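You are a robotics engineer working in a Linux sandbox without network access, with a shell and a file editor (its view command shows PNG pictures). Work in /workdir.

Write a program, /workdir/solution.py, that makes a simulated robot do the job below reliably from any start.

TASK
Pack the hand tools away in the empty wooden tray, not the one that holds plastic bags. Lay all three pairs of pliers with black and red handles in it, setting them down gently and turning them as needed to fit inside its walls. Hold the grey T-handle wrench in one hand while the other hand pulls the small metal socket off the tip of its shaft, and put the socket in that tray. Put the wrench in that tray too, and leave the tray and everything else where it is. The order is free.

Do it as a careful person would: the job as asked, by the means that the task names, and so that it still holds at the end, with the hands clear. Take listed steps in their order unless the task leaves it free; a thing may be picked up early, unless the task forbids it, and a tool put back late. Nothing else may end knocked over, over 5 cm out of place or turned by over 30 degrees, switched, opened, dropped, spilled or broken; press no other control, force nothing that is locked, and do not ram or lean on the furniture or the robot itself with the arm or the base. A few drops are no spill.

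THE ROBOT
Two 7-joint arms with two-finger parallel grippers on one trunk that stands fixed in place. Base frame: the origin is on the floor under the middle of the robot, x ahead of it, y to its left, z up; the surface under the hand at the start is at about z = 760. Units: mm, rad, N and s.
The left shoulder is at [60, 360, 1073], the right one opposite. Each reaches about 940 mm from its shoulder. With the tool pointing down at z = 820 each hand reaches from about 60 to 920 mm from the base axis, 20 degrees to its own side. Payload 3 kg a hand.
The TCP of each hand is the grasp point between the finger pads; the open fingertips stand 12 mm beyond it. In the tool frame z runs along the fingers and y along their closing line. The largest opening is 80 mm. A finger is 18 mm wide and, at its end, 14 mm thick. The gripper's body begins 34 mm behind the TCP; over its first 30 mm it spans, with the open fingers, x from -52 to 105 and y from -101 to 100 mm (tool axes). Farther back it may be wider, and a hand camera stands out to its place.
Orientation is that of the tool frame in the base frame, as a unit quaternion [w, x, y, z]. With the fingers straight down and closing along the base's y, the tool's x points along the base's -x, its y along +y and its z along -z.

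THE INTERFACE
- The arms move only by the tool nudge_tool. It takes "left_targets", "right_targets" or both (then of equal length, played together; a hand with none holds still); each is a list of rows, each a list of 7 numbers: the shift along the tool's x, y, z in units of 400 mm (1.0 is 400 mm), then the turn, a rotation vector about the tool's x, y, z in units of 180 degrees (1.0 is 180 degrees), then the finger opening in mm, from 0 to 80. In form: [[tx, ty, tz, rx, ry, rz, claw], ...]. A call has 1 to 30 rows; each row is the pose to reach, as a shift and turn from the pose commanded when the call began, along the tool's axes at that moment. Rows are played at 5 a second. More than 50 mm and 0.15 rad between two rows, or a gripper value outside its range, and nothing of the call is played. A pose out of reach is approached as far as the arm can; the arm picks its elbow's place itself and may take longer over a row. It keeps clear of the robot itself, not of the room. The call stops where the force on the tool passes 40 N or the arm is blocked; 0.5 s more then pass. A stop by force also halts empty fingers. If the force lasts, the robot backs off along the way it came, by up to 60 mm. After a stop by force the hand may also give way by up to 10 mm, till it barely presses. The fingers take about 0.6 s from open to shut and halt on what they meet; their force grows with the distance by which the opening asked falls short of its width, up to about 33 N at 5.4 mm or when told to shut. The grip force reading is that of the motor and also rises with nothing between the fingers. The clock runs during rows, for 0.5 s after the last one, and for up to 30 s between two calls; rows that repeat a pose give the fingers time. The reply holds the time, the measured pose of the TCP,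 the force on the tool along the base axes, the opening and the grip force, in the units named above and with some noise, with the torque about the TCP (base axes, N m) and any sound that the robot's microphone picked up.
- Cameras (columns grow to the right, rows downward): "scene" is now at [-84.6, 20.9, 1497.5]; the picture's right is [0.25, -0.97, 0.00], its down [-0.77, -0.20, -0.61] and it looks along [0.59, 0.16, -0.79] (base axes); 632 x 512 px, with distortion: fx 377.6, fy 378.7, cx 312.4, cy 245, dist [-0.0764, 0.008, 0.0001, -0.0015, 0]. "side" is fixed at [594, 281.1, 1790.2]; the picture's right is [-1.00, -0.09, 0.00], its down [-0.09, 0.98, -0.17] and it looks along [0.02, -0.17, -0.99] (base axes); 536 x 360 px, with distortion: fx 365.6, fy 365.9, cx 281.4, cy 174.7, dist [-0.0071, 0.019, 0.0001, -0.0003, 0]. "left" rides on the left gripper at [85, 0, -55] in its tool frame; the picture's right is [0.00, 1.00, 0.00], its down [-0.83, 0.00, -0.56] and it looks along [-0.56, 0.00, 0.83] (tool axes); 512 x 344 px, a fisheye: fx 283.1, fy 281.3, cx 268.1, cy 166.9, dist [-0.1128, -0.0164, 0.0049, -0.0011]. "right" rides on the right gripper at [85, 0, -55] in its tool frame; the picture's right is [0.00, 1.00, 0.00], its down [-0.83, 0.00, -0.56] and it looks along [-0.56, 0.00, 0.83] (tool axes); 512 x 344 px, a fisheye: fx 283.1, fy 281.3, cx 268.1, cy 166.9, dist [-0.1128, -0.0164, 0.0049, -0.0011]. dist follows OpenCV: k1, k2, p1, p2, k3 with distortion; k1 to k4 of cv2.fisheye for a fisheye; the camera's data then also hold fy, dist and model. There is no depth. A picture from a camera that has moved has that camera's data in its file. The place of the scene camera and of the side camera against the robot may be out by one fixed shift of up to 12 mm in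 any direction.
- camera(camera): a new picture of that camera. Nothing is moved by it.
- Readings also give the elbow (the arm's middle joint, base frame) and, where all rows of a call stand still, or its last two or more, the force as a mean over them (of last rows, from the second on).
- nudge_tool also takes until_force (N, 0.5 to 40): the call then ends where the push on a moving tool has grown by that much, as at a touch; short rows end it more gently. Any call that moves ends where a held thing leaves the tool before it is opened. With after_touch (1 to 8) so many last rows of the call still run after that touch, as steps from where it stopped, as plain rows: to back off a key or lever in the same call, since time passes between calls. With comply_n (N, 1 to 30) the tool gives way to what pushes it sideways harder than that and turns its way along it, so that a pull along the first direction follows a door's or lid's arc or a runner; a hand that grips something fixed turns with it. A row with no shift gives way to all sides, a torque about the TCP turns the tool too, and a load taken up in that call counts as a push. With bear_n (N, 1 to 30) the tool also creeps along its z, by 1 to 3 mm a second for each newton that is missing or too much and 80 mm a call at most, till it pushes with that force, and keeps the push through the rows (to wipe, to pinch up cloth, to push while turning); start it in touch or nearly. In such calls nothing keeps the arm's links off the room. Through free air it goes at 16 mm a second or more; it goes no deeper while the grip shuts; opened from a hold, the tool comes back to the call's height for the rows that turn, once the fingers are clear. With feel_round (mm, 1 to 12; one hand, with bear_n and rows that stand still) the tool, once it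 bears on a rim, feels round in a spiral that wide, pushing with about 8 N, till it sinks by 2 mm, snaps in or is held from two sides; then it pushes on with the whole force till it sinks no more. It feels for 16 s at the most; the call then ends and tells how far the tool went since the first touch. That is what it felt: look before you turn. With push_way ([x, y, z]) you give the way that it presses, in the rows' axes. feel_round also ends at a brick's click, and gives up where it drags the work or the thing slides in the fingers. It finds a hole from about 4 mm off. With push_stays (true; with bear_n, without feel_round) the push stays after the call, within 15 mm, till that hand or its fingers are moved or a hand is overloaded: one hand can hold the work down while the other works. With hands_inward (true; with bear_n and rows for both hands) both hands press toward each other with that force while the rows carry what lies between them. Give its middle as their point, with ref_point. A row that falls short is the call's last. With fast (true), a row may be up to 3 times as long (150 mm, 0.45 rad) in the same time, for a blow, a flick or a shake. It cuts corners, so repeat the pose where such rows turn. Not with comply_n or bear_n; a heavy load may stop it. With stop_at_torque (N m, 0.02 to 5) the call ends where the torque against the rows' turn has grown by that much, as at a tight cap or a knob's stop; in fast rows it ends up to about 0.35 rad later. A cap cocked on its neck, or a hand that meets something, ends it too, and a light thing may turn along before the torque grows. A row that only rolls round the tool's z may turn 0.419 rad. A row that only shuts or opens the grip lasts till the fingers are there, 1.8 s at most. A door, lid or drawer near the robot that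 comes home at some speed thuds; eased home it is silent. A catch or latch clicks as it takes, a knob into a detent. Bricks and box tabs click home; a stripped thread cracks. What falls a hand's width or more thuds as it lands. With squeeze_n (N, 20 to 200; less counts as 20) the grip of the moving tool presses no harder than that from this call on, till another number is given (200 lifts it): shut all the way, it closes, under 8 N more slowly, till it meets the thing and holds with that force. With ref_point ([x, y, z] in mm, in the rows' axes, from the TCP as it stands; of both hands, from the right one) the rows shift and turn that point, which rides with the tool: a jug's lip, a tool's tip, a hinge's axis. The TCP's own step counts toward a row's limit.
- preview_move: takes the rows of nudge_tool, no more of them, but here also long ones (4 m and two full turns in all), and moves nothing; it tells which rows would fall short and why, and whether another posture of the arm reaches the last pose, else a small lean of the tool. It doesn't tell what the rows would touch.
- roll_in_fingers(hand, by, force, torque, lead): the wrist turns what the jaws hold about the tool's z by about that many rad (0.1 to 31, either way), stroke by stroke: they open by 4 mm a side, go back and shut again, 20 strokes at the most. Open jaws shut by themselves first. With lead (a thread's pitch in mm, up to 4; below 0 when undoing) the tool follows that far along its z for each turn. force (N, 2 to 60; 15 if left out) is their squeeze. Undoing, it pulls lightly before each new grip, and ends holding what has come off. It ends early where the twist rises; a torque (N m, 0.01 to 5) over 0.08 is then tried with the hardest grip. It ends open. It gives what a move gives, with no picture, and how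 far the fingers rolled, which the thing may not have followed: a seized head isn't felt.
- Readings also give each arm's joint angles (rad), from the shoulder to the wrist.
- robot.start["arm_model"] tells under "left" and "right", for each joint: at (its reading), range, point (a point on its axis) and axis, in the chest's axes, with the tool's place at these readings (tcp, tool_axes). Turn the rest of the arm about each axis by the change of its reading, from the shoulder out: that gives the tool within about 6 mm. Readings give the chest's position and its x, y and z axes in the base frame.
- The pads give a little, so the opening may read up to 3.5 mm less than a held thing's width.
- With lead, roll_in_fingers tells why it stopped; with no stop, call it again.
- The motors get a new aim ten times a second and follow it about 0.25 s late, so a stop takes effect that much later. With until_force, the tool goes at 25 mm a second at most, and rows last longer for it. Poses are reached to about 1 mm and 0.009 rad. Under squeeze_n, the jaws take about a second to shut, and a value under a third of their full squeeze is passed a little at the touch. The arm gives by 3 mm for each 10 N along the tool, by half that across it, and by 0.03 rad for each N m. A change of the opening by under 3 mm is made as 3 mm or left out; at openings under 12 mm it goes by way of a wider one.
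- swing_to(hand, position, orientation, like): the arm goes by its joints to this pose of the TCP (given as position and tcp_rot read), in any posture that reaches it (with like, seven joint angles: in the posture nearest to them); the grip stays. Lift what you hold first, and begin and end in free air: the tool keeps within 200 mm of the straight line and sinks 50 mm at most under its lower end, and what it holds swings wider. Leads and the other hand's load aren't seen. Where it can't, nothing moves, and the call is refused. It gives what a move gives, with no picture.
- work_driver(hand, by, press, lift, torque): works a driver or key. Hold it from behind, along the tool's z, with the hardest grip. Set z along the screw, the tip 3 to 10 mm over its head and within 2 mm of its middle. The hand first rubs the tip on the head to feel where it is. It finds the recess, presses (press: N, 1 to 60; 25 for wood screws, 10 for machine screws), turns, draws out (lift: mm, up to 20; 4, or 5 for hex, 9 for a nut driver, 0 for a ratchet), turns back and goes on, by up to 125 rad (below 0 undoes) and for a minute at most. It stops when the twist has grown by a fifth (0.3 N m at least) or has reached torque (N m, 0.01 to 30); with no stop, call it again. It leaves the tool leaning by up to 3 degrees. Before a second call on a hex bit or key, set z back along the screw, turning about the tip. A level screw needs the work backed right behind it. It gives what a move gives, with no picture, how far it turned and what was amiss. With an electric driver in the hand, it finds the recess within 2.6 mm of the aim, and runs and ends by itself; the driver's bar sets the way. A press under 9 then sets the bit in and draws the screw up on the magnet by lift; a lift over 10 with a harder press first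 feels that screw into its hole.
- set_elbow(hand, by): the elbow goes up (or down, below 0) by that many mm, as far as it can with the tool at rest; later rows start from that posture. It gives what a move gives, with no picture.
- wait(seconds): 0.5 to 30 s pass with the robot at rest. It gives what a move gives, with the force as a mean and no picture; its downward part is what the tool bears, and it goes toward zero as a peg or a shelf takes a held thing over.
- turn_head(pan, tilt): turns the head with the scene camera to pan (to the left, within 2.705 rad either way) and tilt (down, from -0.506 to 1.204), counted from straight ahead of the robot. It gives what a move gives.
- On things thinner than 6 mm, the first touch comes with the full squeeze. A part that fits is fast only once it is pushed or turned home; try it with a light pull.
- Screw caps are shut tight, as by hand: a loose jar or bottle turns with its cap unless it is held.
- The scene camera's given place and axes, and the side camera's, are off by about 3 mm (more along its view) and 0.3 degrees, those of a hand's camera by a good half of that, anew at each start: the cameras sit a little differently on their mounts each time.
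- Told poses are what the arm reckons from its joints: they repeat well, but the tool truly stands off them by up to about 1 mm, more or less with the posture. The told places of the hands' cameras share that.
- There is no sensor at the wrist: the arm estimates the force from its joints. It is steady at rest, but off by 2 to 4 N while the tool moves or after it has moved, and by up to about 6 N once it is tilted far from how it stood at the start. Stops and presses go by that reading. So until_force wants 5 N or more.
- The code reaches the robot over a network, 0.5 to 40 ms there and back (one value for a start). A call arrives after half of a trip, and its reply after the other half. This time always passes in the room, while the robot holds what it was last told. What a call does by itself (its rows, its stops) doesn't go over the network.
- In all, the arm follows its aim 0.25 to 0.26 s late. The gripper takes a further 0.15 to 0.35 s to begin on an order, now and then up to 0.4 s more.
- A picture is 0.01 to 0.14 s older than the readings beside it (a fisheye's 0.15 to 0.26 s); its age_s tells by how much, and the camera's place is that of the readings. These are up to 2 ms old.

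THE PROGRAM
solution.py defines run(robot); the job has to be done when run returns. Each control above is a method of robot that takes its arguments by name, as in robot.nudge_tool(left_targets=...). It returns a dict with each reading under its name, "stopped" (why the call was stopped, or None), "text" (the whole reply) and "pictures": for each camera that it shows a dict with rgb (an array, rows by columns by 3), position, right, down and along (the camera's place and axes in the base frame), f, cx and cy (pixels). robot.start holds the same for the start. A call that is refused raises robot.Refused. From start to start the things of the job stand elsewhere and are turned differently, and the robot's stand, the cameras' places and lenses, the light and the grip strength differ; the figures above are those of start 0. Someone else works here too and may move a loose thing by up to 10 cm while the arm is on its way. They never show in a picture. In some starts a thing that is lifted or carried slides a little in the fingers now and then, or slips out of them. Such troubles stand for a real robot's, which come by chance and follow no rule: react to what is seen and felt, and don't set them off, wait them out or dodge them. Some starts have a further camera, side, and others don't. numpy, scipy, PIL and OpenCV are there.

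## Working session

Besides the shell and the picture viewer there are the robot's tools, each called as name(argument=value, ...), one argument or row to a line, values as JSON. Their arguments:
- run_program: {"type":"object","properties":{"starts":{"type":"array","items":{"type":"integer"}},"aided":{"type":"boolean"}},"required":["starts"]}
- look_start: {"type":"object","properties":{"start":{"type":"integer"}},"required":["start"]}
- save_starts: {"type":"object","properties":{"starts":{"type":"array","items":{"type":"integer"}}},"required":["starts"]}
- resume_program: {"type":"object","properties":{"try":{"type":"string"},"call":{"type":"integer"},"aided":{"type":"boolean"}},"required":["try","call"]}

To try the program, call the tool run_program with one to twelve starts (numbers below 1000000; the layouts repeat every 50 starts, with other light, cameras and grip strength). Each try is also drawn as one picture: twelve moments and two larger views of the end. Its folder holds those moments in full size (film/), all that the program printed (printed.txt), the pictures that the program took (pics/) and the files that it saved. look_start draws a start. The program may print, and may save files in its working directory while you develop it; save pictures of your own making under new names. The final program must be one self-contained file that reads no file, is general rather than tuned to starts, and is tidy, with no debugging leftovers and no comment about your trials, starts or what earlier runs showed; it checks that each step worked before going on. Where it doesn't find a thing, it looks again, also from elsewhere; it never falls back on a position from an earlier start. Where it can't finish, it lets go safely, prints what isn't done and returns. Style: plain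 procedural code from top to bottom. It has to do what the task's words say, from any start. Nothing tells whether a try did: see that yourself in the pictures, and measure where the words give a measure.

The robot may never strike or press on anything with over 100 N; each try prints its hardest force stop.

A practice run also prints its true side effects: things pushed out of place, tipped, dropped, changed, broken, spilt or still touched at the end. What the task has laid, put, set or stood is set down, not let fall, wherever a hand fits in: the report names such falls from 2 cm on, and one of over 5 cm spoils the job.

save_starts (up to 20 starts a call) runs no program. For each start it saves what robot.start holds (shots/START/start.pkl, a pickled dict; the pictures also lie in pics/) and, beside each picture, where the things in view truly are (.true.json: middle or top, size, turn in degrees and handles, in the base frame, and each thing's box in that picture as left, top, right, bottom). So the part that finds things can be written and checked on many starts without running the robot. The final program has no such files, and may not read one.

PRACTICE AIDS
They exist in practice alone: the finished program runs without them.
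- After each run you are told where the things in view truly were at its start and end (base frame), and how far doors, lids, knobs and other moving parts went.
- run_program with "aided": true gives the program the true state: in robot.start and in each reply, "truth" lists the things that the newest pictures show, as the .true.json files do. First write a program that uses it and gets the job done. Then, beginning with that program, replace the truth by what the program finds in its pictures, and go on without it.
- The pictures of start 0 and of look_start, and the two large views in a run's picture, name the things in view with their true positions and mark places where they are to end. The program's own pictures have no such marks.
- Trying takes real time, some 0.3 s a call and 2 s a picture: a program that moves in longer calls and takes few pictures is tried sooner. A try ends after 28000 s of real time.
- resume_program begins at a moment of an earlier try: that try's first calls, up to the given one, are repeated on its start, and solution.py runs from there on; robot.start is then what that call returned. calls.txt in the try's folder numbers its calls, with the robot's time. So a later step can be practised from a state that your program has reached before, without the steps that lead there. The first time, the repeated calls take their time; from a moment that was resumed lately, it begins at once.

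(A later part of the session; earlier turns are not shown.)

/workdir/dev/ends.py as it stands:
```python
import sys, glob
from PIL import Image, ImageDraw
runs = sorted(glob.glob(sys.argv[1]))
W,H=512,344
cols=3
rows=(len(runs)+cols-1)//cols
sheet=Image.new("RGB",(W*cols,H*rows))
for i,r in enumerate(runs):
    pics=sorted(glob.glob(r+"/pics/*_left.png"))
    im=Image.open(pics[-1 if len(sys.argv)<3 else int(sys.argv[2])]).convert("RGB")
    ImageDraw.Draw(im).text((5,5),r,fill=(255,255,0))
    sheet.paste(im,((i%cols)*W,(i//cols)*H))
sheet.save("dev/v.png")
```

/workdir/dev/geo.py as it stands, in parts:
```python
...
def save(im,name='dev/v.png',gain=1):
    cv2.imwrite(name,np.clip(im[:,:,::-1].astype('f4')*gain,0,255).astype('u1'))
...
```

View /workdir/dev/v.png

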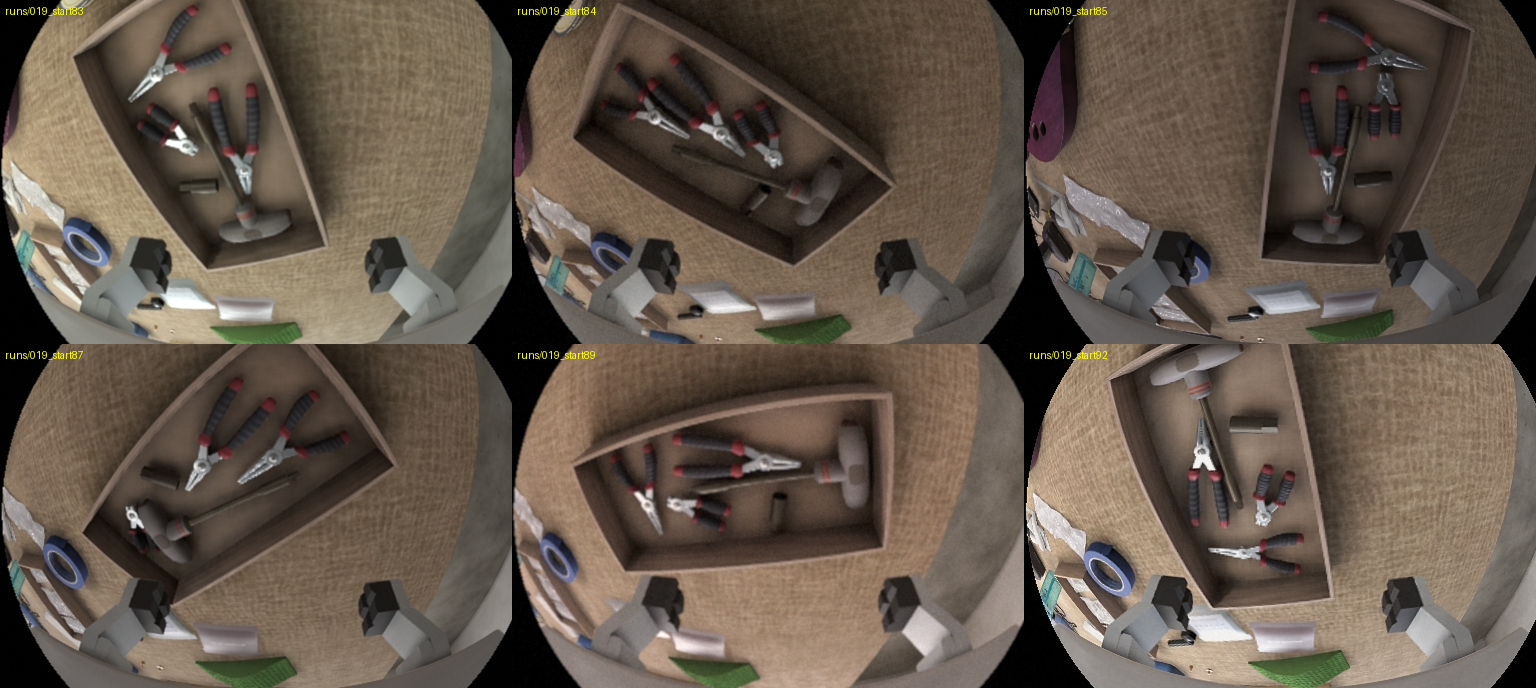

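run_program(
  starts=[93,94,95,97,98,99],
  aided=false,
)

```text
start 93: the program ran to its end; ended at 337 s after 197 calls; force stops 0; side effects: none; picture: runs/020_start93/film.png
truly, at the start (base frame, mm): long-nose pliers middle [694.0, -140.0, 782.0], turned -5.0 degrees; large wooden tray top [687.0, 239.0, 764.0], turned 100.0 degrees; flat-nose pliers middle [695.0, -129.0, 767.0], turned 0.0 degrees; small end pliers middle [657.0, -174.0, 767.0], turned 11.0 degrees; t-handle wrench middle [611.0, -67.0, 772.0], turned -80.0 degrees; large wooden tray middle [687.0, 239.0, 785.0], turned 100.0 degrees; small end pliers handle middle [648.0, -162.0, 767.0], turned to 0.0 degrees (shut 0.0, open 32.0); long-nose pliers handle middle [677.0, -113.0, 782.0], turned to -0.0 degrees (shut 0.0, open 32.0); bridge volume shaft middle [363.0, -218.0, 813.0], turned to 0.0 degrees (shut 0.0, open 300.0); neck volume shaft middle [366.0, -257.0, 815.0], turned to 0.0 degrees (shut 0.0, open 300.0); electric guitar middle [435.0, -557.0, 812.0], turned -118.0 degrees; flat-nose pliers handle middle [678.0, -109.0, 767.0], turned to 0.0 degrees (shut 0.0, open 32.0); nut socket middle [501.0, -88.0, 769.0], turned -80.0 degrees; pickup switch middle [346.0, -284.0, 821.0], turned to -0.0 degrees (shut -20.0, open 20.0); buffing pad middle [460.0, 180.0, 775.0], turned -80.0 degrees; empty plastic bag middle [753.0, -217.0, 764.0], its own corners [[787.0, -113.0, 766.0], [663.0, -274.0, 766.0], [726.0, -320.0, 760.0], [845.0, -168.0, 769.0]], 91% lying open
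truly, at the end (base frame, mm): long-nose pliers middle [596.0, 210.0, 771.0], turned -51.0 degrees; large wooden tray top [687.0, 239.0, 764.0], turned 100.0 degrees; flat-nose pliers middle [686.0, 263.0, 771.0], turned 39.0 degrees; small end pliers middle [737.0, 212.0, 771.0], turned 40.0 degrees; t-handle wrench middle [731.0, 245.0, 774.0], turned -63.0 degrees; large wooden tray middle [687.0, 239.0, 785.0], turned 100.0 degrees; electric guitar middle [435.0, -557.0, 812.0], turned -118.0 degrees; pickup switch middle [346.0, -284.0, 821.0], turned to -0.0 degrees (shut -20.0, open 20.0); parts box lid middle [360.0, -670.0, 805.0], turned to -0.0 degrees (shut 0.0, open 170.0); parts box clip middle [316.0, -629.0, 782.0], turned to -0.0 degrees (shut 0.0, open 80.0); neck volume shaft middle [366.0, -257.0, 815.0], turned to 0.0 degrees (shut 0.0, open 300.0); neck tone shaft middle [324.0, -259.0, 815.0], turned to 0.0 degrees (shut 0.0, open 300.0); parts box middle [358.0, -668.0, 773.0], turned -133.0 degrees; bridge volume shaft middle [363.0, -218.0, 813.0], turned to 0.0 degrees (shut 0.0, open 300.0); bridge tone shaft middle [322.0, -217.0, 813.0], turned to 0.0 degrees (shut 0.0, open 300.0); wax tin lid middle [340.0, 170.0, 780.0], turned -90.0 degrees
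truly, parts that move: small end pliers handle turns from 0 (shut) to 32 (open) degrees: 0 at the start, 0 to 0 on the way, 0 at the end; long-nose pliers handle turns from 0 (shut) to 32 (open) degrees: -0 at the start, -0 to -0 on the way, 0 at the end; bridge volume shaft turns from 0 (shut) to 300 (open) degrees: 0 at the start, 0 to 0 on the way, 0 at the end; neck volume shaft turns from 0 (shut) to 300 (open) degrees: 0 at the start, 0 to 0 on the way, 0 at the end; flat-nose pliers handle turns from 0 (shut) to 32 (open) degrees: 0 at the start, 0 to 0 on the way, 0 at the end; pickup switch turns from -20 (shut) to 20 (open) degrees: -0 at the start, -0 to -0 on the way, -0 at the end; bridge tone shaft turns from 0 (shut) to 300 (open) degrees: 0 at the start, 0 to 0 on the way, 0 at the end; parts box lid turns from 0 (shut) to 170 (open) degrees: -0 at the start, -0 to -0 on the way, -0 at the end
All tools are in the tray.

start 94: the program ran to its end; ended at 283 s after 162 calls; force stops 0; side effects: none; picture: runs/020_start94/film.png
truly, at the start (base frame, mm): long-nose pliers middle [694.0, -90.0, 782.0], turned -5.0 degrees; large wooden tray top [688.0, 173.0, 764.0], turned -95.0 degrees; flat-nose pliers middle [695.0, -79.0, 767.0], turned 0.0 degrees; small end pliers middle [657.0, -124.0, 767.0], turned 11.0 degrees; t-handle wrench middle [611.0, -17.0, 772.0], turned -80.0 degrees; large wooden tray middle [688.0, 173.0, 785.0], turned -95.0 degrees; bridge volume shaft middle [363.0, -168.0, 813.0], turned to 0.0 degrees (shut 0.0, open 300.0); neck volume shaft middle [366.0, -207.0, 815.0], turned to 0.0 degrees (shut 0.0, open 300.0); pickup switch middle [346.0, -234.0, 821.0], turned to -0.0 degrees (shut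 -20.0, open 20.0); bridge tone shaft middle [322.0, -167.0, 813.0], turned to 0.0 degrees (shut 0.0, open 300.0); nut socket middle [501.0, -38.0, 769.0], turned -80.0 degrees; neck tone shaft middle [324.0, -209.0, 815.0], turned to 0.0 degrees (shut 0.0, open 300.0); electric guitar middle [435.0, -507.0, 812.0], turned -118.0 degrees; small end pliers handle middle [648.0, -112.0, 767.0], turned to 0.0 degrees (shut 0.0, open 32.0); long-nose pliers handle middle [677.0, -63.0, 782.0], turned to -0.0 degrees (shut 0.0, open 32.0); flat-nose pliers handle middle [678.0, -59.0, 767.0], turned to 0.0 degrees (shut 0.0, open 32.0)
truly, at the end (base frame, mm): long-nose pliers middle [765.0, 163.0, 771.0], turned -111.0 degrees; large wooden tray top [688.0, 173.0, 764.0], turned -95.0 degrees; flat-nose pliers middle [700.0, 139.0, 771.0], turned 9.0 degrees; small end pliers middle [646.0, 214.0, 771.0], turned -156.0 degrees; t-handle wrench middle [635.0, 179.0, 774.0], turned 85.0 degrees; large wooden tray middle [688.0, 173.0, 785.0], turned -95.0 degrees; parts box lid middle [360.0, -620.0, 805.0], turned to -0.0 degrees (shut 0.0, open 170.0); parts box clip middle [316.0, -579.0, 782.0], turned to -0.0 degrees (shut 0.0, open 80.0); parts box middle [358.0, -618.0, 773.0], turned -133.0 degrees; electric guitar middle [435.0, -507.0, 812.0], turned -118.0 degrees; pickup switch middle [346.0, -234.0, 821.0], turned to -0.0 degrees (shut -20.0, open 20.0); neck volume shaft middle [366.0, -207.0, 815.0], turned to 0.0 degrees (shut 0.0, open 300.0); neck tone shaft middle [324.0, -209.0, 815.0], turned to 0.0 degrees (shut 0.0, open 300.0); wax tin lid middle [340.0, 220.0, 780.0], turned -90.0 degrees; buffing pad middle [460.0, 230.0, 775.0], turned -80.0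 degrees; wax tin middle [340.0, 220.0, 771.0], turned -90.0 degrees
truly, parts that move: bridge volume shaft turns from 0 (shut) to 300 (open) degrees: 0 at the start, 0 to 0 on the way, 0 at the end; neck volume shaft turns from 0 (shut) to 300 (open) degrees: 0 at the start, 0 to 0 on the way, 0 at the end; pickup switch turns from -20 (shut) to 20 (open) degrees: -0 at the start, -0 to -0 on the way, -0 at the end; bridge tone shaft turns from 0 (shut) to 300 (open) degrees: 0 at the start, 0 to 0 on the way, 0 at the end; neck tone shaft turns from 0 (shut) to 300 (open) degrees: 0 at the start, 0 to 0 on the way, 0 at the end; small end pliers handle turns from 0 (shut) to 32 (open) degrees: 0 at the start, 0 to 0 on the way, 0 at the end; long-nose pliers handle turns from 0 (shut) to 32 (open) degrees: -0 at the start, -0 to -0 on the way, 0 at the end; flat-nose pliers handle turns from 0 (shut) to 32 (open) degrees: 0 at the start, 0 to 0 on the way, 0 at the end
All tools are in the tray.

start 95: the program ran to its end; ended at 269 s after 161 calls; force stops 0; side effects: none; picture: runs/020_start95/film.png
truly, at the start (base frame, mm): long-nose pliers middle [694.0, -90.0, 782.0], turned -5.0 degrees; large wooden tray top [742.0, 255.0, 764.0], turned 45.0 degrees; flat-nose pliers middle [695.0, -79.0, 767.0], turned 0.0 degrees; small end pliers middle [657.0, -124.0, 767.0], turned 11.0 degrees; t-handle wrench middle [611.0, -17.0, 772.0], turned -80.0 degrees; large wooden tray middle [742.0, 255.0, 785.0], turned 45.0 degrees; buffing pad middle [460.0, 230.0, 775.0], turned -80.0 degrees; wax tin lid middle [340.0, 220.0, 780.0], turned -90.0 degrees; fretboard balm tin lid middle [460.0, 120.0, 780.0], turned -90.0 degrees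; wax tin middle [340.0, 220.0, 771.0], turned -90.0 degrees; electric guitar middle [435.0, -507.0, 812.0], turned -118.0 degrees; neck volume shaft middle [366.0, -207.0, 815.0], turned to 0.0 degrees (shut 0.0, open 300.0); pickup switch middle [346.0, -234.0, 821.0], turned to -0.0 degrees (shut -20.0, open 20.0); fretboard balm tin middle [460.0, 120.0, 771.0], turned -90.0 degrees; bridge volume shaft middle [363.0, -168.0, 813.0], turned to 0.0 degrees (shut 0.0, open 300.0); neck tone shaft middle [324.0, -209.0, 815.0], turned to 0.0 degrees (shut 0.0, open 300.0)
truly, at the end (base frame, mm): long-nose pliers middle [678.0, 307.0, 771.0], turned -44.0 degrees; large wooden tray top [742.0, 255.0, 764.0], turned 45.0 degrees; flat-nose pliers middle [699.0, 249.0, 771.0], turned -30.0 degrees; small end pliers middle [782.0, 253.0, 771.0], turned -74.0 degrees; t-handle wrench middle [775.0, 232.0, 774.0], turned -150.0 degrees; large wooden tray middle [742.0, 255.0, 785.0], turned 45.0 degrees; parts box lid middle [360.0, -620.0, 805.0], turned to -0.0 degrees (shut 0.0, open 170.0); parts box clip middle [316.0, -579.0, 782.0], turned to -0.0 degrees (shut 0.0, open 80.0); parts box middle [358.0, -618.0, 773.0], turned -133.0 degrees; electric guitar middle [435.0, -507.0, 812.0], turned -118.0 degrees; pickup switch middle [346.0, -234.0, 821.0], turned to -0.0 degrees (shut -20.0, open 20.0); neck volume shaft middle [366.0, -207.0, 815.0], turned to 0.0 degrees (shut 0.0, open 300.0); neck tone shaft middle [324.0, -209.0, 815.0], turned to 0.0 degrees (shut 0.0, open 300.0); wax tin lid middle [340.0, 220.0, 780.0], turned -90.0 degrees; buffing pad middle [460.0, 230.0, 775.0], turned -80.0 degrees; wax tin middle [340.0, 220.0, 771.0], turned -90.0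 degrees
truly, parts that move: neck volume shaft turns from 0 (shut) to 300 (open) degrees: 0 at the start, 0 to 0 on the way, 0 at the end; pickup switch turns from -20 (shut) to 20 (open) degrees: -0 at the start, -0 to -0 on the way, -0 at the end; bridge volume shaft turns from 0 (shut) to 300 (open) degrees: 0 at the start, 0 to 0 on the way, 0 at the end; neck tone shaft turns from 0 (shut) to 300 (open) degrees: 0 at the start, 0 to 0 on the way, 0 at the end; bridge tone shaft turns from 0 (shut) to 300 (open) degrees: 0 at the start, 0 to 0 on the way, 0 at the end; small end pliers handle turns from 0 (shut) to 32 (open) degrees: 0 at the start, 0 to 0 on the way, 0 at the end; long-nose pliers handle turns from 0 (shut) to 32 (open) degrees: -0 at the start, -0 to 0.1 on the way, 0 at the end; flat-nose pliers handle turns from 0 (shut) to 32 (open) degrees: 0 at the start, 0 to 0 on the way, 0 at the end
All tools are in the tray.

start 97: the program ran to its end; ended at 275 s after 160 calls; force stops 0; side effects: none; picture: runs/020_start97/film.png
truly, at the start (base frame, mm): long-nose pliers middle [694.0, -90.0, 782.0], turned -5.0 degrees; large wooden tray top [716.0, 356.0, 764.0], turned 155.0 degrees; flat-nose pliers middle [695.0, -79.0, 767.0], turned 0.0 degrees; small end pliers middle [657.0, -124.0, 767.0], turned 11.0 degrees; t-handle wrench middle [611.0, -17.0, 772.0], turned -80.0 degrees; large wooden tray middle [716.0, 356.0, 785.0], turned 155.0 degrees; electric guitar middle [435.0, -507.0, 812.0], turned -118.0 degrees; small end pliers handle middle [648.0, -112.0, 767.0], turned to 0.0 degrees (shut 0.0, open 32.0); buffing pad middle [460.0, 230.0, 775.0], turned -80.0 degrees; neck volume shaft middle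 [366.0, -207.0, 815.0], turned to 0.0 degrees (shut 0.0, open 300.0); long-nose pliers handle middle [677.0, -63.0, 782.0], turned to -0.0 degrees (shut 0.0, open 32.0); bridge volume shaft middle [363.0, -168.0, 813.0], turned to 0.0 degrees (shut 0.0, open 300.0); pickup switch middle [346.0, -234.0, 821.0], turned to -0.0 degrees (shut -20.0, open 20.0); flat-nose pliers handle middle [678.0, -59.0, 767.0], turned to 0.0 degrees (shut 0.0, open 32.0); empty plastic bag middle [753.0, -167.0, 764.0], its own corners [[787.0, -63.0, 766.0], [663.0, -224.0, 766.0], [726.0, -270.0, 760.0], [845.0, -118.0, 769.0]], 91% lying open; steel rule middle [679.0, -354.0, 760.0], turned -117.0 degrees
truly, at the end (base frame, mm): long-nose pliers middle [751.0, 434.0, 771.0], turned -38.0 degrees; large wooden tray top [716.0, 356.0, 764.0], turned 155.0 degrees; flat-nose pliers middle [701.0, 283.0, 771.0], turned -128.0 degrees; small end pliers middle [647.0, 303.0, 771.0], turned -84.0 degrees; t-handle wrench middle [708.0, 343.0, 774.0], turned -25.0 degrees; large wooden tray middle [716.0, 356.0, 785.0], turned 155.0 degrees; parts box lid middle [360.0, -620.0, 805.0], turned to -0.0 degrees (shut 0.0, open 170.0); parts box clip middle [316.0, -579.0, 782.0], turned to -0.0 degrees (shut 0.0, open 80.0); parts box middle [358.0, -618.0, 773.0], turned -133.0 degrees; electric guitar middle [435.0, -507.0, 812.0], turned -118.0 degrees; pickup switch middle [346.0, -234.0, 821.0], turned to -0.0 degrees (shut -20.0, open 20.0); neck volume shaft middle [366.0, -207.0, 815.0], turned to 0.0 degrees (shut 0.0, open 300.0); neck tone shaft middle [324.0, -209.0, 815.0], turned to 0.0 degrees (shut 0.0, open 300.0); wax tin lid middle [340.0, 220.0, 780.0], turned -90.0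 degrees; buffing pad middle [460.0, 230.0, 775.0], turned -80.0 degrees; wax tin middle [340.0, 220.0, 771.0], turned -90.0 degrees
truly, parts that move: small end pliers handle turns from 0 (shut) to 32 (open) degrees: 0 at the start, 0 to 0 on the way, 0 at the end; neck volume shaft turns from 0 (shut) to 300 (open) degrees: 0 at the start, 0 to 0 on the way, 0 at the end; long-nose pliers handle turns from 0 (shut) to 32 (open) degrees: -0 at the start, -0 to 0.4 on the way, 0.3 at the end; bridge volume shaft turns from 0 (shut) to 300 (open) degrees: 0 at the start, 0 to 0 on the way, 0 at the end; pickup switch turns from -20 (shut) to 20 (open) degrees: -0 at the start, -0 to -0 on the way, -0 at the end; flat-nose pliers handle turns from 0 (shut) to 32 (open) degrees: 0 at the start, 0 to 0.3 on the way, 0.3 at the end; bridge tone shaft turns from 0 (shut) to 300 (open) degrees: 0 at the start, 0 to 0 on the way, 0 at the end; parts box lid turns from 0 (shut) to 170 (open) degrees: -0 at the start, -0 to -0 on the way, -0 at the end
All tools are in the tray.

start 98: the program ran to its end; ended at 280 s after 162 calls; force stops 0; side effects: none; picture: runs/020_start98/film.png
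truly, at the start (base frame, mm): long-nose pliers middle [694.0, -40.0, 782.0], turned -5.0 degrees; large wooden tray top [736.0, 323.0, 764.0], turned -138.0 degrees; flat-nose pliers middle [695.0, -29.0, 767.0], turned 0.0 degrees; small end pliers middle [657.0, -74.0, 767.0], turned 11.0 degrees; t-handle wrench middle [611.0, 33.0, 772.0], turned -80.0 degrees; large wooden tray middle [736.0, 323.0, 785.0], turned -138.0 degrees; neck volume shaft middle [366.0, -157.0, 815.0], turned to 0.0 degrees (shut 0.0, open 300.0); bridge volume shaft middle [363.0, -118.0, 813.0], turned to 0.0 degrees (shut 0.0, open 300.0); pickup switch middle [346.0, -184.0, 821.0], turned to -0.0 degrees (shut -20.0, open 20.0); electric guitar middle [435.0, -457.0, 812.0], turned -118.0 degrees; neck tone shaft middle [324.0, -159.0, 815.0], turned to 0.0 degrees (shut 0.0, open 300.0); bridge tone shaft middle [322.0, -117.0, 813.0], turned to 0.0 degrees (shut 0.0, open 300.0); buffing pad middle [460.0, 280.0, 775.0], turned -80.0 degrees; nut socket middle [501.0, 12.0, 769.0], turned -80.0 degrees; small end pliers handle middle [648.0, -62.0, 767.0], turned to 0.0 degrees (shut 0.0, open 32.0); fretboard balm tin lid middle [460.0, 170.0, 780.0], turned -90.0 degrees
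truly, at the end (base frame, mm): long-nose pliers middle [789.0, 258.0, 771.0], turned -153.0 degrees; large wooden tray top [736.0, 323.0, 764.0], turned -138.0 degrees; flat-nose pliers middle [667.0, 347.0, 771.0], turned -34.0 degrees; small end pliers middle [709.0, 386.0, 771.0], turned -63.0 degrees; t-handle wrench middle [727.0, 332.0, 774.0], turned -138.0 degrees; large wooden tray middle [736.0, 323.0, 785.0], turned -138.0 degrees; parts box lid middle [360.0, -570.0, 805.0], turned to -0.0 degrees (shut 0.0, open 170.0); parts box clip middle [316.0, -529.0, 782.0], turned to -0.0 degrees (shut 0.0, open 80.0); parts box middle [358.0, -568.0, 773.0], turned -133.0 degrees; wax tin lid middle [340.0, 270.0, 780.0], turned -90.0 degrees; buffing pad middle [460.0, 280.0, 775.0], turned -80.0 degrees; wax tin middle [340.0, 270.0, 771.0], turned -90.0 degrees; electric guitar middle [435.0, -457.0, 812.0], turned -118.0 degrees; foam neck rest middle [482.0, -720.0, 786.0], turned -86.0 degrees; pickup switch middle [346.0, -184.0, 821.0], turned to -0.0 degrees (shut -20.0, open 20.0); straight jack plug middle [604.0, -635.0, 765.0], turned 106.0 degrees
truly, parts that move: neck volume shaft turns from 0 (shut) to 300 (open) degrees: 0 at the start, 0 to 0 on the way, 0 at the end; bridge volume shaft turns from 0 (shut) to 300 (open) degrees: 0 at the start, 0 to 0 on the way, 0 at the end; pickup switch turns from -20 (shut) to 20 (open) degrees: -0 at the start, -0 to -0 on the way, -0 at the end; neck tone shaft turns from 0 (shut) to 300 (open) degrees: 0 at the start, 0 to 0 on the way, 0 at the end; bridge tone shaft turns from 0 (shut) to 300 (open) degrees: 0 at the start, 0 to 0 on the way, 0 at the end; small end pliers handle turns from 0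 (shut) to 32 (open) degrees: 0 at the start, 0 to 0 on the way, 0 at the end; long-nose pliers handle turns from 0 (shut) to 32 (open) degrees: -0 at the start, -0 to -0 on the way, 0 at the end; flat-nose pliers handle turns from 0 (shut) to 32 (open) degrees: 0 at the start, 0 to 0.1 on the way, 0 at the end
All tools are in the tray.

start 99: the program ran to its end; ended at 318 s after 189 calls; force stops 0; side effects: none; picture: runs/020_start99/film.png
truly, at the start (base frame, mm): long-nose pliers middle [644.0, -140.0, 782.0], turned -5.0 degrees; large wooden tray top [652.0, 169.0, 764.0], turned 64.0 degrees; flat-nose pliers middle [645.0, -129.0, 767.0], turned 0.0 degrees; small end pliers middle [607.0, -174.0, 767.0], turned 11.0 degrees; t-handle wrench middle [561.0, -67.0, 772.0], turned -80.0 degrees; large wooden tray middle [652.0, 169.0, 785.0], turned 64.0 degrees; electric guitar middle [385.0, -557.0, 812.0], turned -118.0 degrees; neck volume shaft middle [316.0, -257.0, 815.0], turned to 0.0 degrees (shut 0.0, open 300.0); pickup switch middle [296.0, -284.0, 821.0], turned to -0.0 degrees (shut -20.0, open 20.0); bridge volume shaft middle [313.0, -218.0, 813.0], turned to 0.0 degrees (shut 0.0, open 300.0); small end pliers handle middle [598.0, -162.0, 767.0], turned to 0.0 degrees (shut 0.0, open 32.0); steel rule middle [629.0, -404.0, 760.0], turned -117.0 degrees; neck tone shaft middle [274.0, -259.0, 815.0], turned to 0.0 degrees (shut 0.0, open 300.0); long-nose pliers handle middle [627.0, -113.0, 782.0], turned to -0.0 degrees (shut 0.0, open 32.0); bridge tone shaft middle [272.0, -217.0, 813.0], turned to 0.0 degrees (shut 0.0, open 300.0); rag middle [705.0, -359.0, 769.0], its own corners [[725.0, -388.0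, 774.0], [653.0, -324.0, 773.0], [719.0, -418.0, 782.0], [770.0, -339.0, 761.0]], 40% lying open
truly, at the end (base frame, mm): long-nose pliers middle [555.0, 212.0, 771.0], turned -116.0 degrees; large wooden tray top [652.0, 169.0, 764.0], turned 64.0 degrees; flat-nose pliers middle [638.0, 139.0, 771.0], turned -11.0 degrees; small end pliers middle [711.0, 108.0, 771.0], turned 64.0 degrees; t-handle wrench middle [711.0, 160.0, 774.0], turned -116.0 degrees; large wooden tray middle [652.0, 169.0, 785.0], turned 64.0 degrees; electric guitar middle [385.0, -557.0, 812.0], turned -118.0 degrees; pickup switch middle [296.0, -284.0, 821.0], turned to -0.0 degrees (shut -20.0, open 20.0); parts box lid middle [310.0, -670.0, 805.0], turned to -0.0 degrees (shut 0.0, open 170.0); parts box clip middle [266.0, -629.0, 782.0], turned to -0.0 degrees (shut 0.0, open 80.0); neck volume shaft middle [316.0, -257.0, 815.0], turned to 0.0 degrees (shut 0.0, open 300.0); neck tone shaft middle [274.0, -259.0, 815.0], turned to 0.0 degrees (shut 0.0, open 300.0); parts box middle [308.0, -668.0, 773.0], turned -133.0 degrees; bridge volume shaft middle [313.0, -218.0, 813.0], turned to 0.0 degrees (shut 0.0, open 300.0); bridge tone shaft middle [272.0, -217.0, 813.0], turned to 0.0 degrees (shut 0.0, open 300.0); steel rule middle [629.0, -404.0, 760.0], turned -117.0 degrees
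truly, parts that move: neck volume shaft turns from 0 (shut) to 300 (open) degrees: 0 at the start, 0 to 0 on the way, 0 at the end; pickup switch turns from -20 (shut) to 20 (open) degrees: -0 at the start, -0 to -0 on the way, -0 at the end; bridge volume shaft turns from 0 (shut) to 300 (open) degrees: 0 at the start, 0 to 0 on the way, 0 at the end; small end pliers handle turns from 0 (shut) to 32 (open) degrees: 0 at the start, 0 to 0 on the way, 0 at the end; neck tone shaft turns from 0 (shut) to 300 (open) degrees: 0 at the start, 0 to 0 on the way, 0 at the end; long-nose pliers handle turns from 0 (shut) to 32 (open) degrees: -0 at the start, -0 to -0 on the way, 0 at the end; bridge tone shaft turns from 0 (shut) to 300 (open) degrees: 0 at the start, 0 to 0 on the way, 0 at the end; flat-nose pliers handle turns from 0 (shut) to 32 (open) degrees: 0 at the start, 0 to 0 on the way, 0 at the end
The small pliers slipped out of the left hand.
The small pliers slipped out of the left hand.
All tools are in the tray.
```

```bash
cd /workdir && cp solution.py dev/good_020.py && python dev/ends.py 'runs/020_*'
```

```text
(no output)
```

View /workdir/dev/v.png

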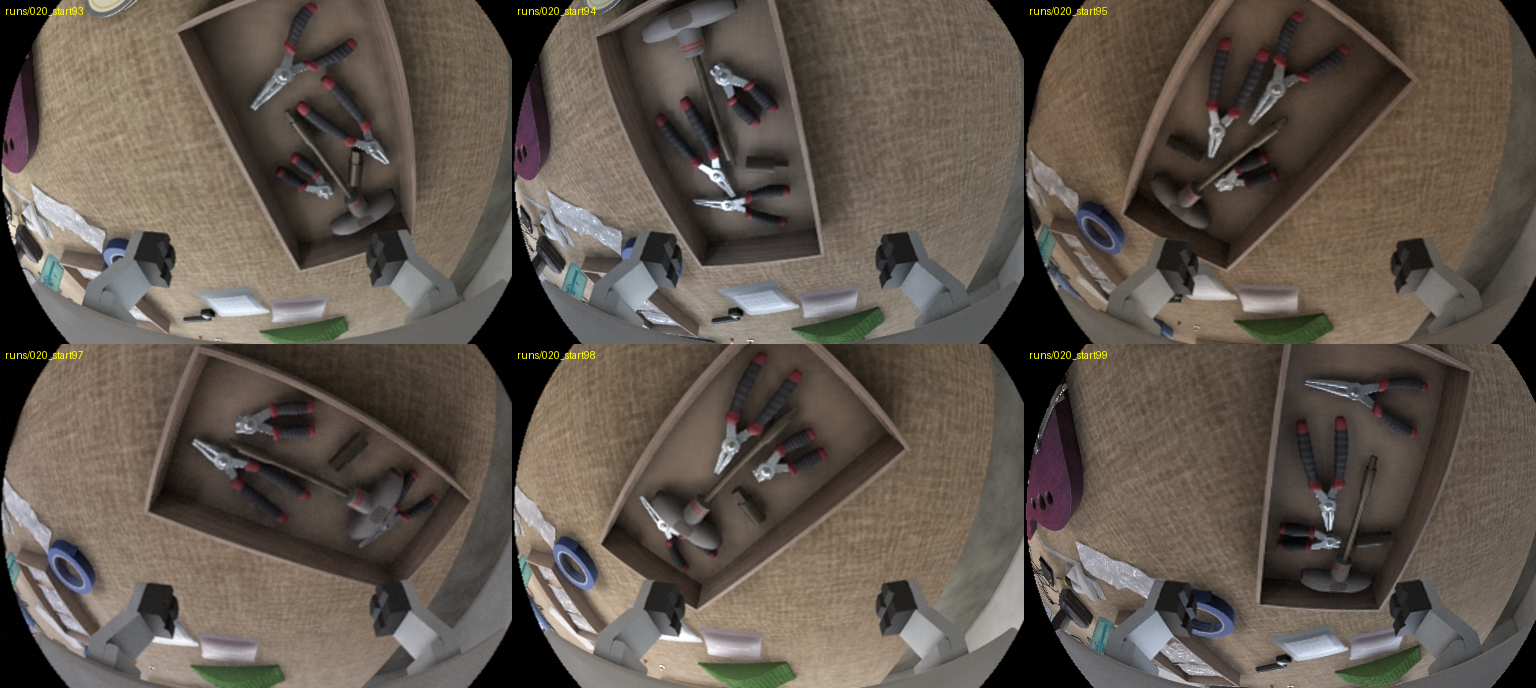

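View /workdir/runs/020_start99/film.png

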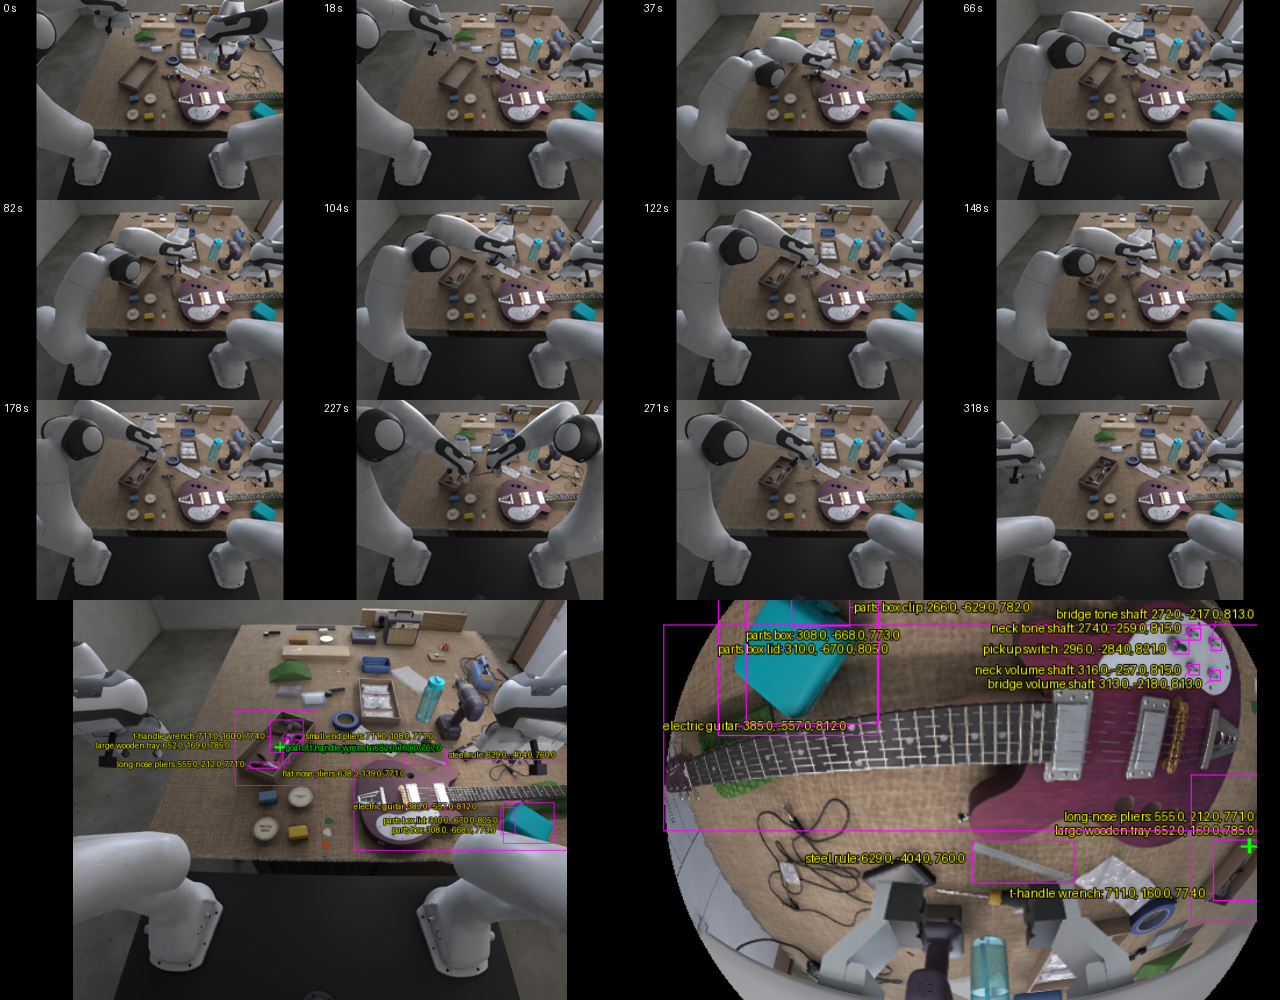

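```bash
cd /workdir && head -c 600 runs/020_start93/calls.txt; echo; cat runs/020_start93/printed.txt; ls runs/020_start93/pics/*.png | xargs -n1 basename | tr '\n' ' '
cat > dev/sheet.py <<'EOF'
import sys, glob, os
from PIL import Image, ImageDraw
r=sys.argv[1]; a=int(sys.argv[2]); b=int(sys.argv[3])
pics=[p for p in sorted(glob.glob(r+"/pics/*.png")) if a<=int(os.path.basename(p)[:3])<=b and 'side' not in p and 'scene' not in p]
cols=int(sys.argv[4]) if len(sys.argv)>4 else 7
W=1750//cols; H=W*344//512
rows=(len(pics)+cols-1)//cols
sheet=Image.new("RGB",(W*cols,H*rows))
for i,p in enumerate(pics):
    im=Image.open(p).convert("RGB").resize((W,H))
    ImageDraw.Draw(im).text((3,3),os.path.basename(p)[:-4],fill=(255,255,0))
    sheet.paste(im,((i%cols)*W,(i//cols)*H))
sheet.save("dev/v.png")
print(len(pics))
EOF
python dev/sheet.py runs/020_start93 1 999 8
```

```text
1 2.1 s nudge_tool
2 3.6 s nudge_tool
3 3.6 s camera
4 5.4 s nudge_tool
5 5.4 s camera
6 9.7 s nudge_tool
7 11.8 s nudge_tool
8 11.8 s camera
9 13.8 s nudge_tool
10 13.8 s camera
11 17.4 s nudge_tool
12 17.4 s camera
13 19.1 s nudge_tool
14 19.1 s camera
15 24.5 s nudge_tool
16 24.5 s camera
17 26.0 s nudge_tool
18 26.0 s camera
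19 29.1 s nudge_tool
20 30.1 s nudge_tool
21 30.1 s camera
22 31.0 s nudge_tool
23 34.5 s nudge_tool
24 36.6 s nudge_tool
25 37.9 s nudge_tool
26 39.9 s nudge_tool
27 39.9 s camera
28 45.3 s nudge_tool
29 45.3 s camera
30 50.2 s nudge_tool
31 52.4 s nudge_tool
32 53.7 
All tools are in the tray.
000_left.png 000_right.png 000_scene.png 000_side.png 003_right.png 006_right.png 010_left.png 012_left.png 015_left.png 017_left.png 020_left.png 022_left.png 026_left.png 033_left.png 036_left.png 044_left.png 046_left.png 048_left.png 051_left.png 057_right.png 065_right.png 078_left.png 080_left.png 083_left.png 093_left.png 095_left.png 098_left.png 106_left.png 108_left.png 116_left.png 118_left.png 120_left.png 122_left.png 126_left.png 133_left.png 135_left.png 142_left.png 145_left.png 149_right.png 151_right.png 156_right.png 163_right.png 166_left.png 168_left.png 171_left.png 188_left.png 196_left.png 198_left.png 200_left.png 202_left.png 206_left.png 212_left.png 215_left.png 221_left.png 223_left.png 226_left.png 228_left.png 230_left.png 232_left.png 55
```

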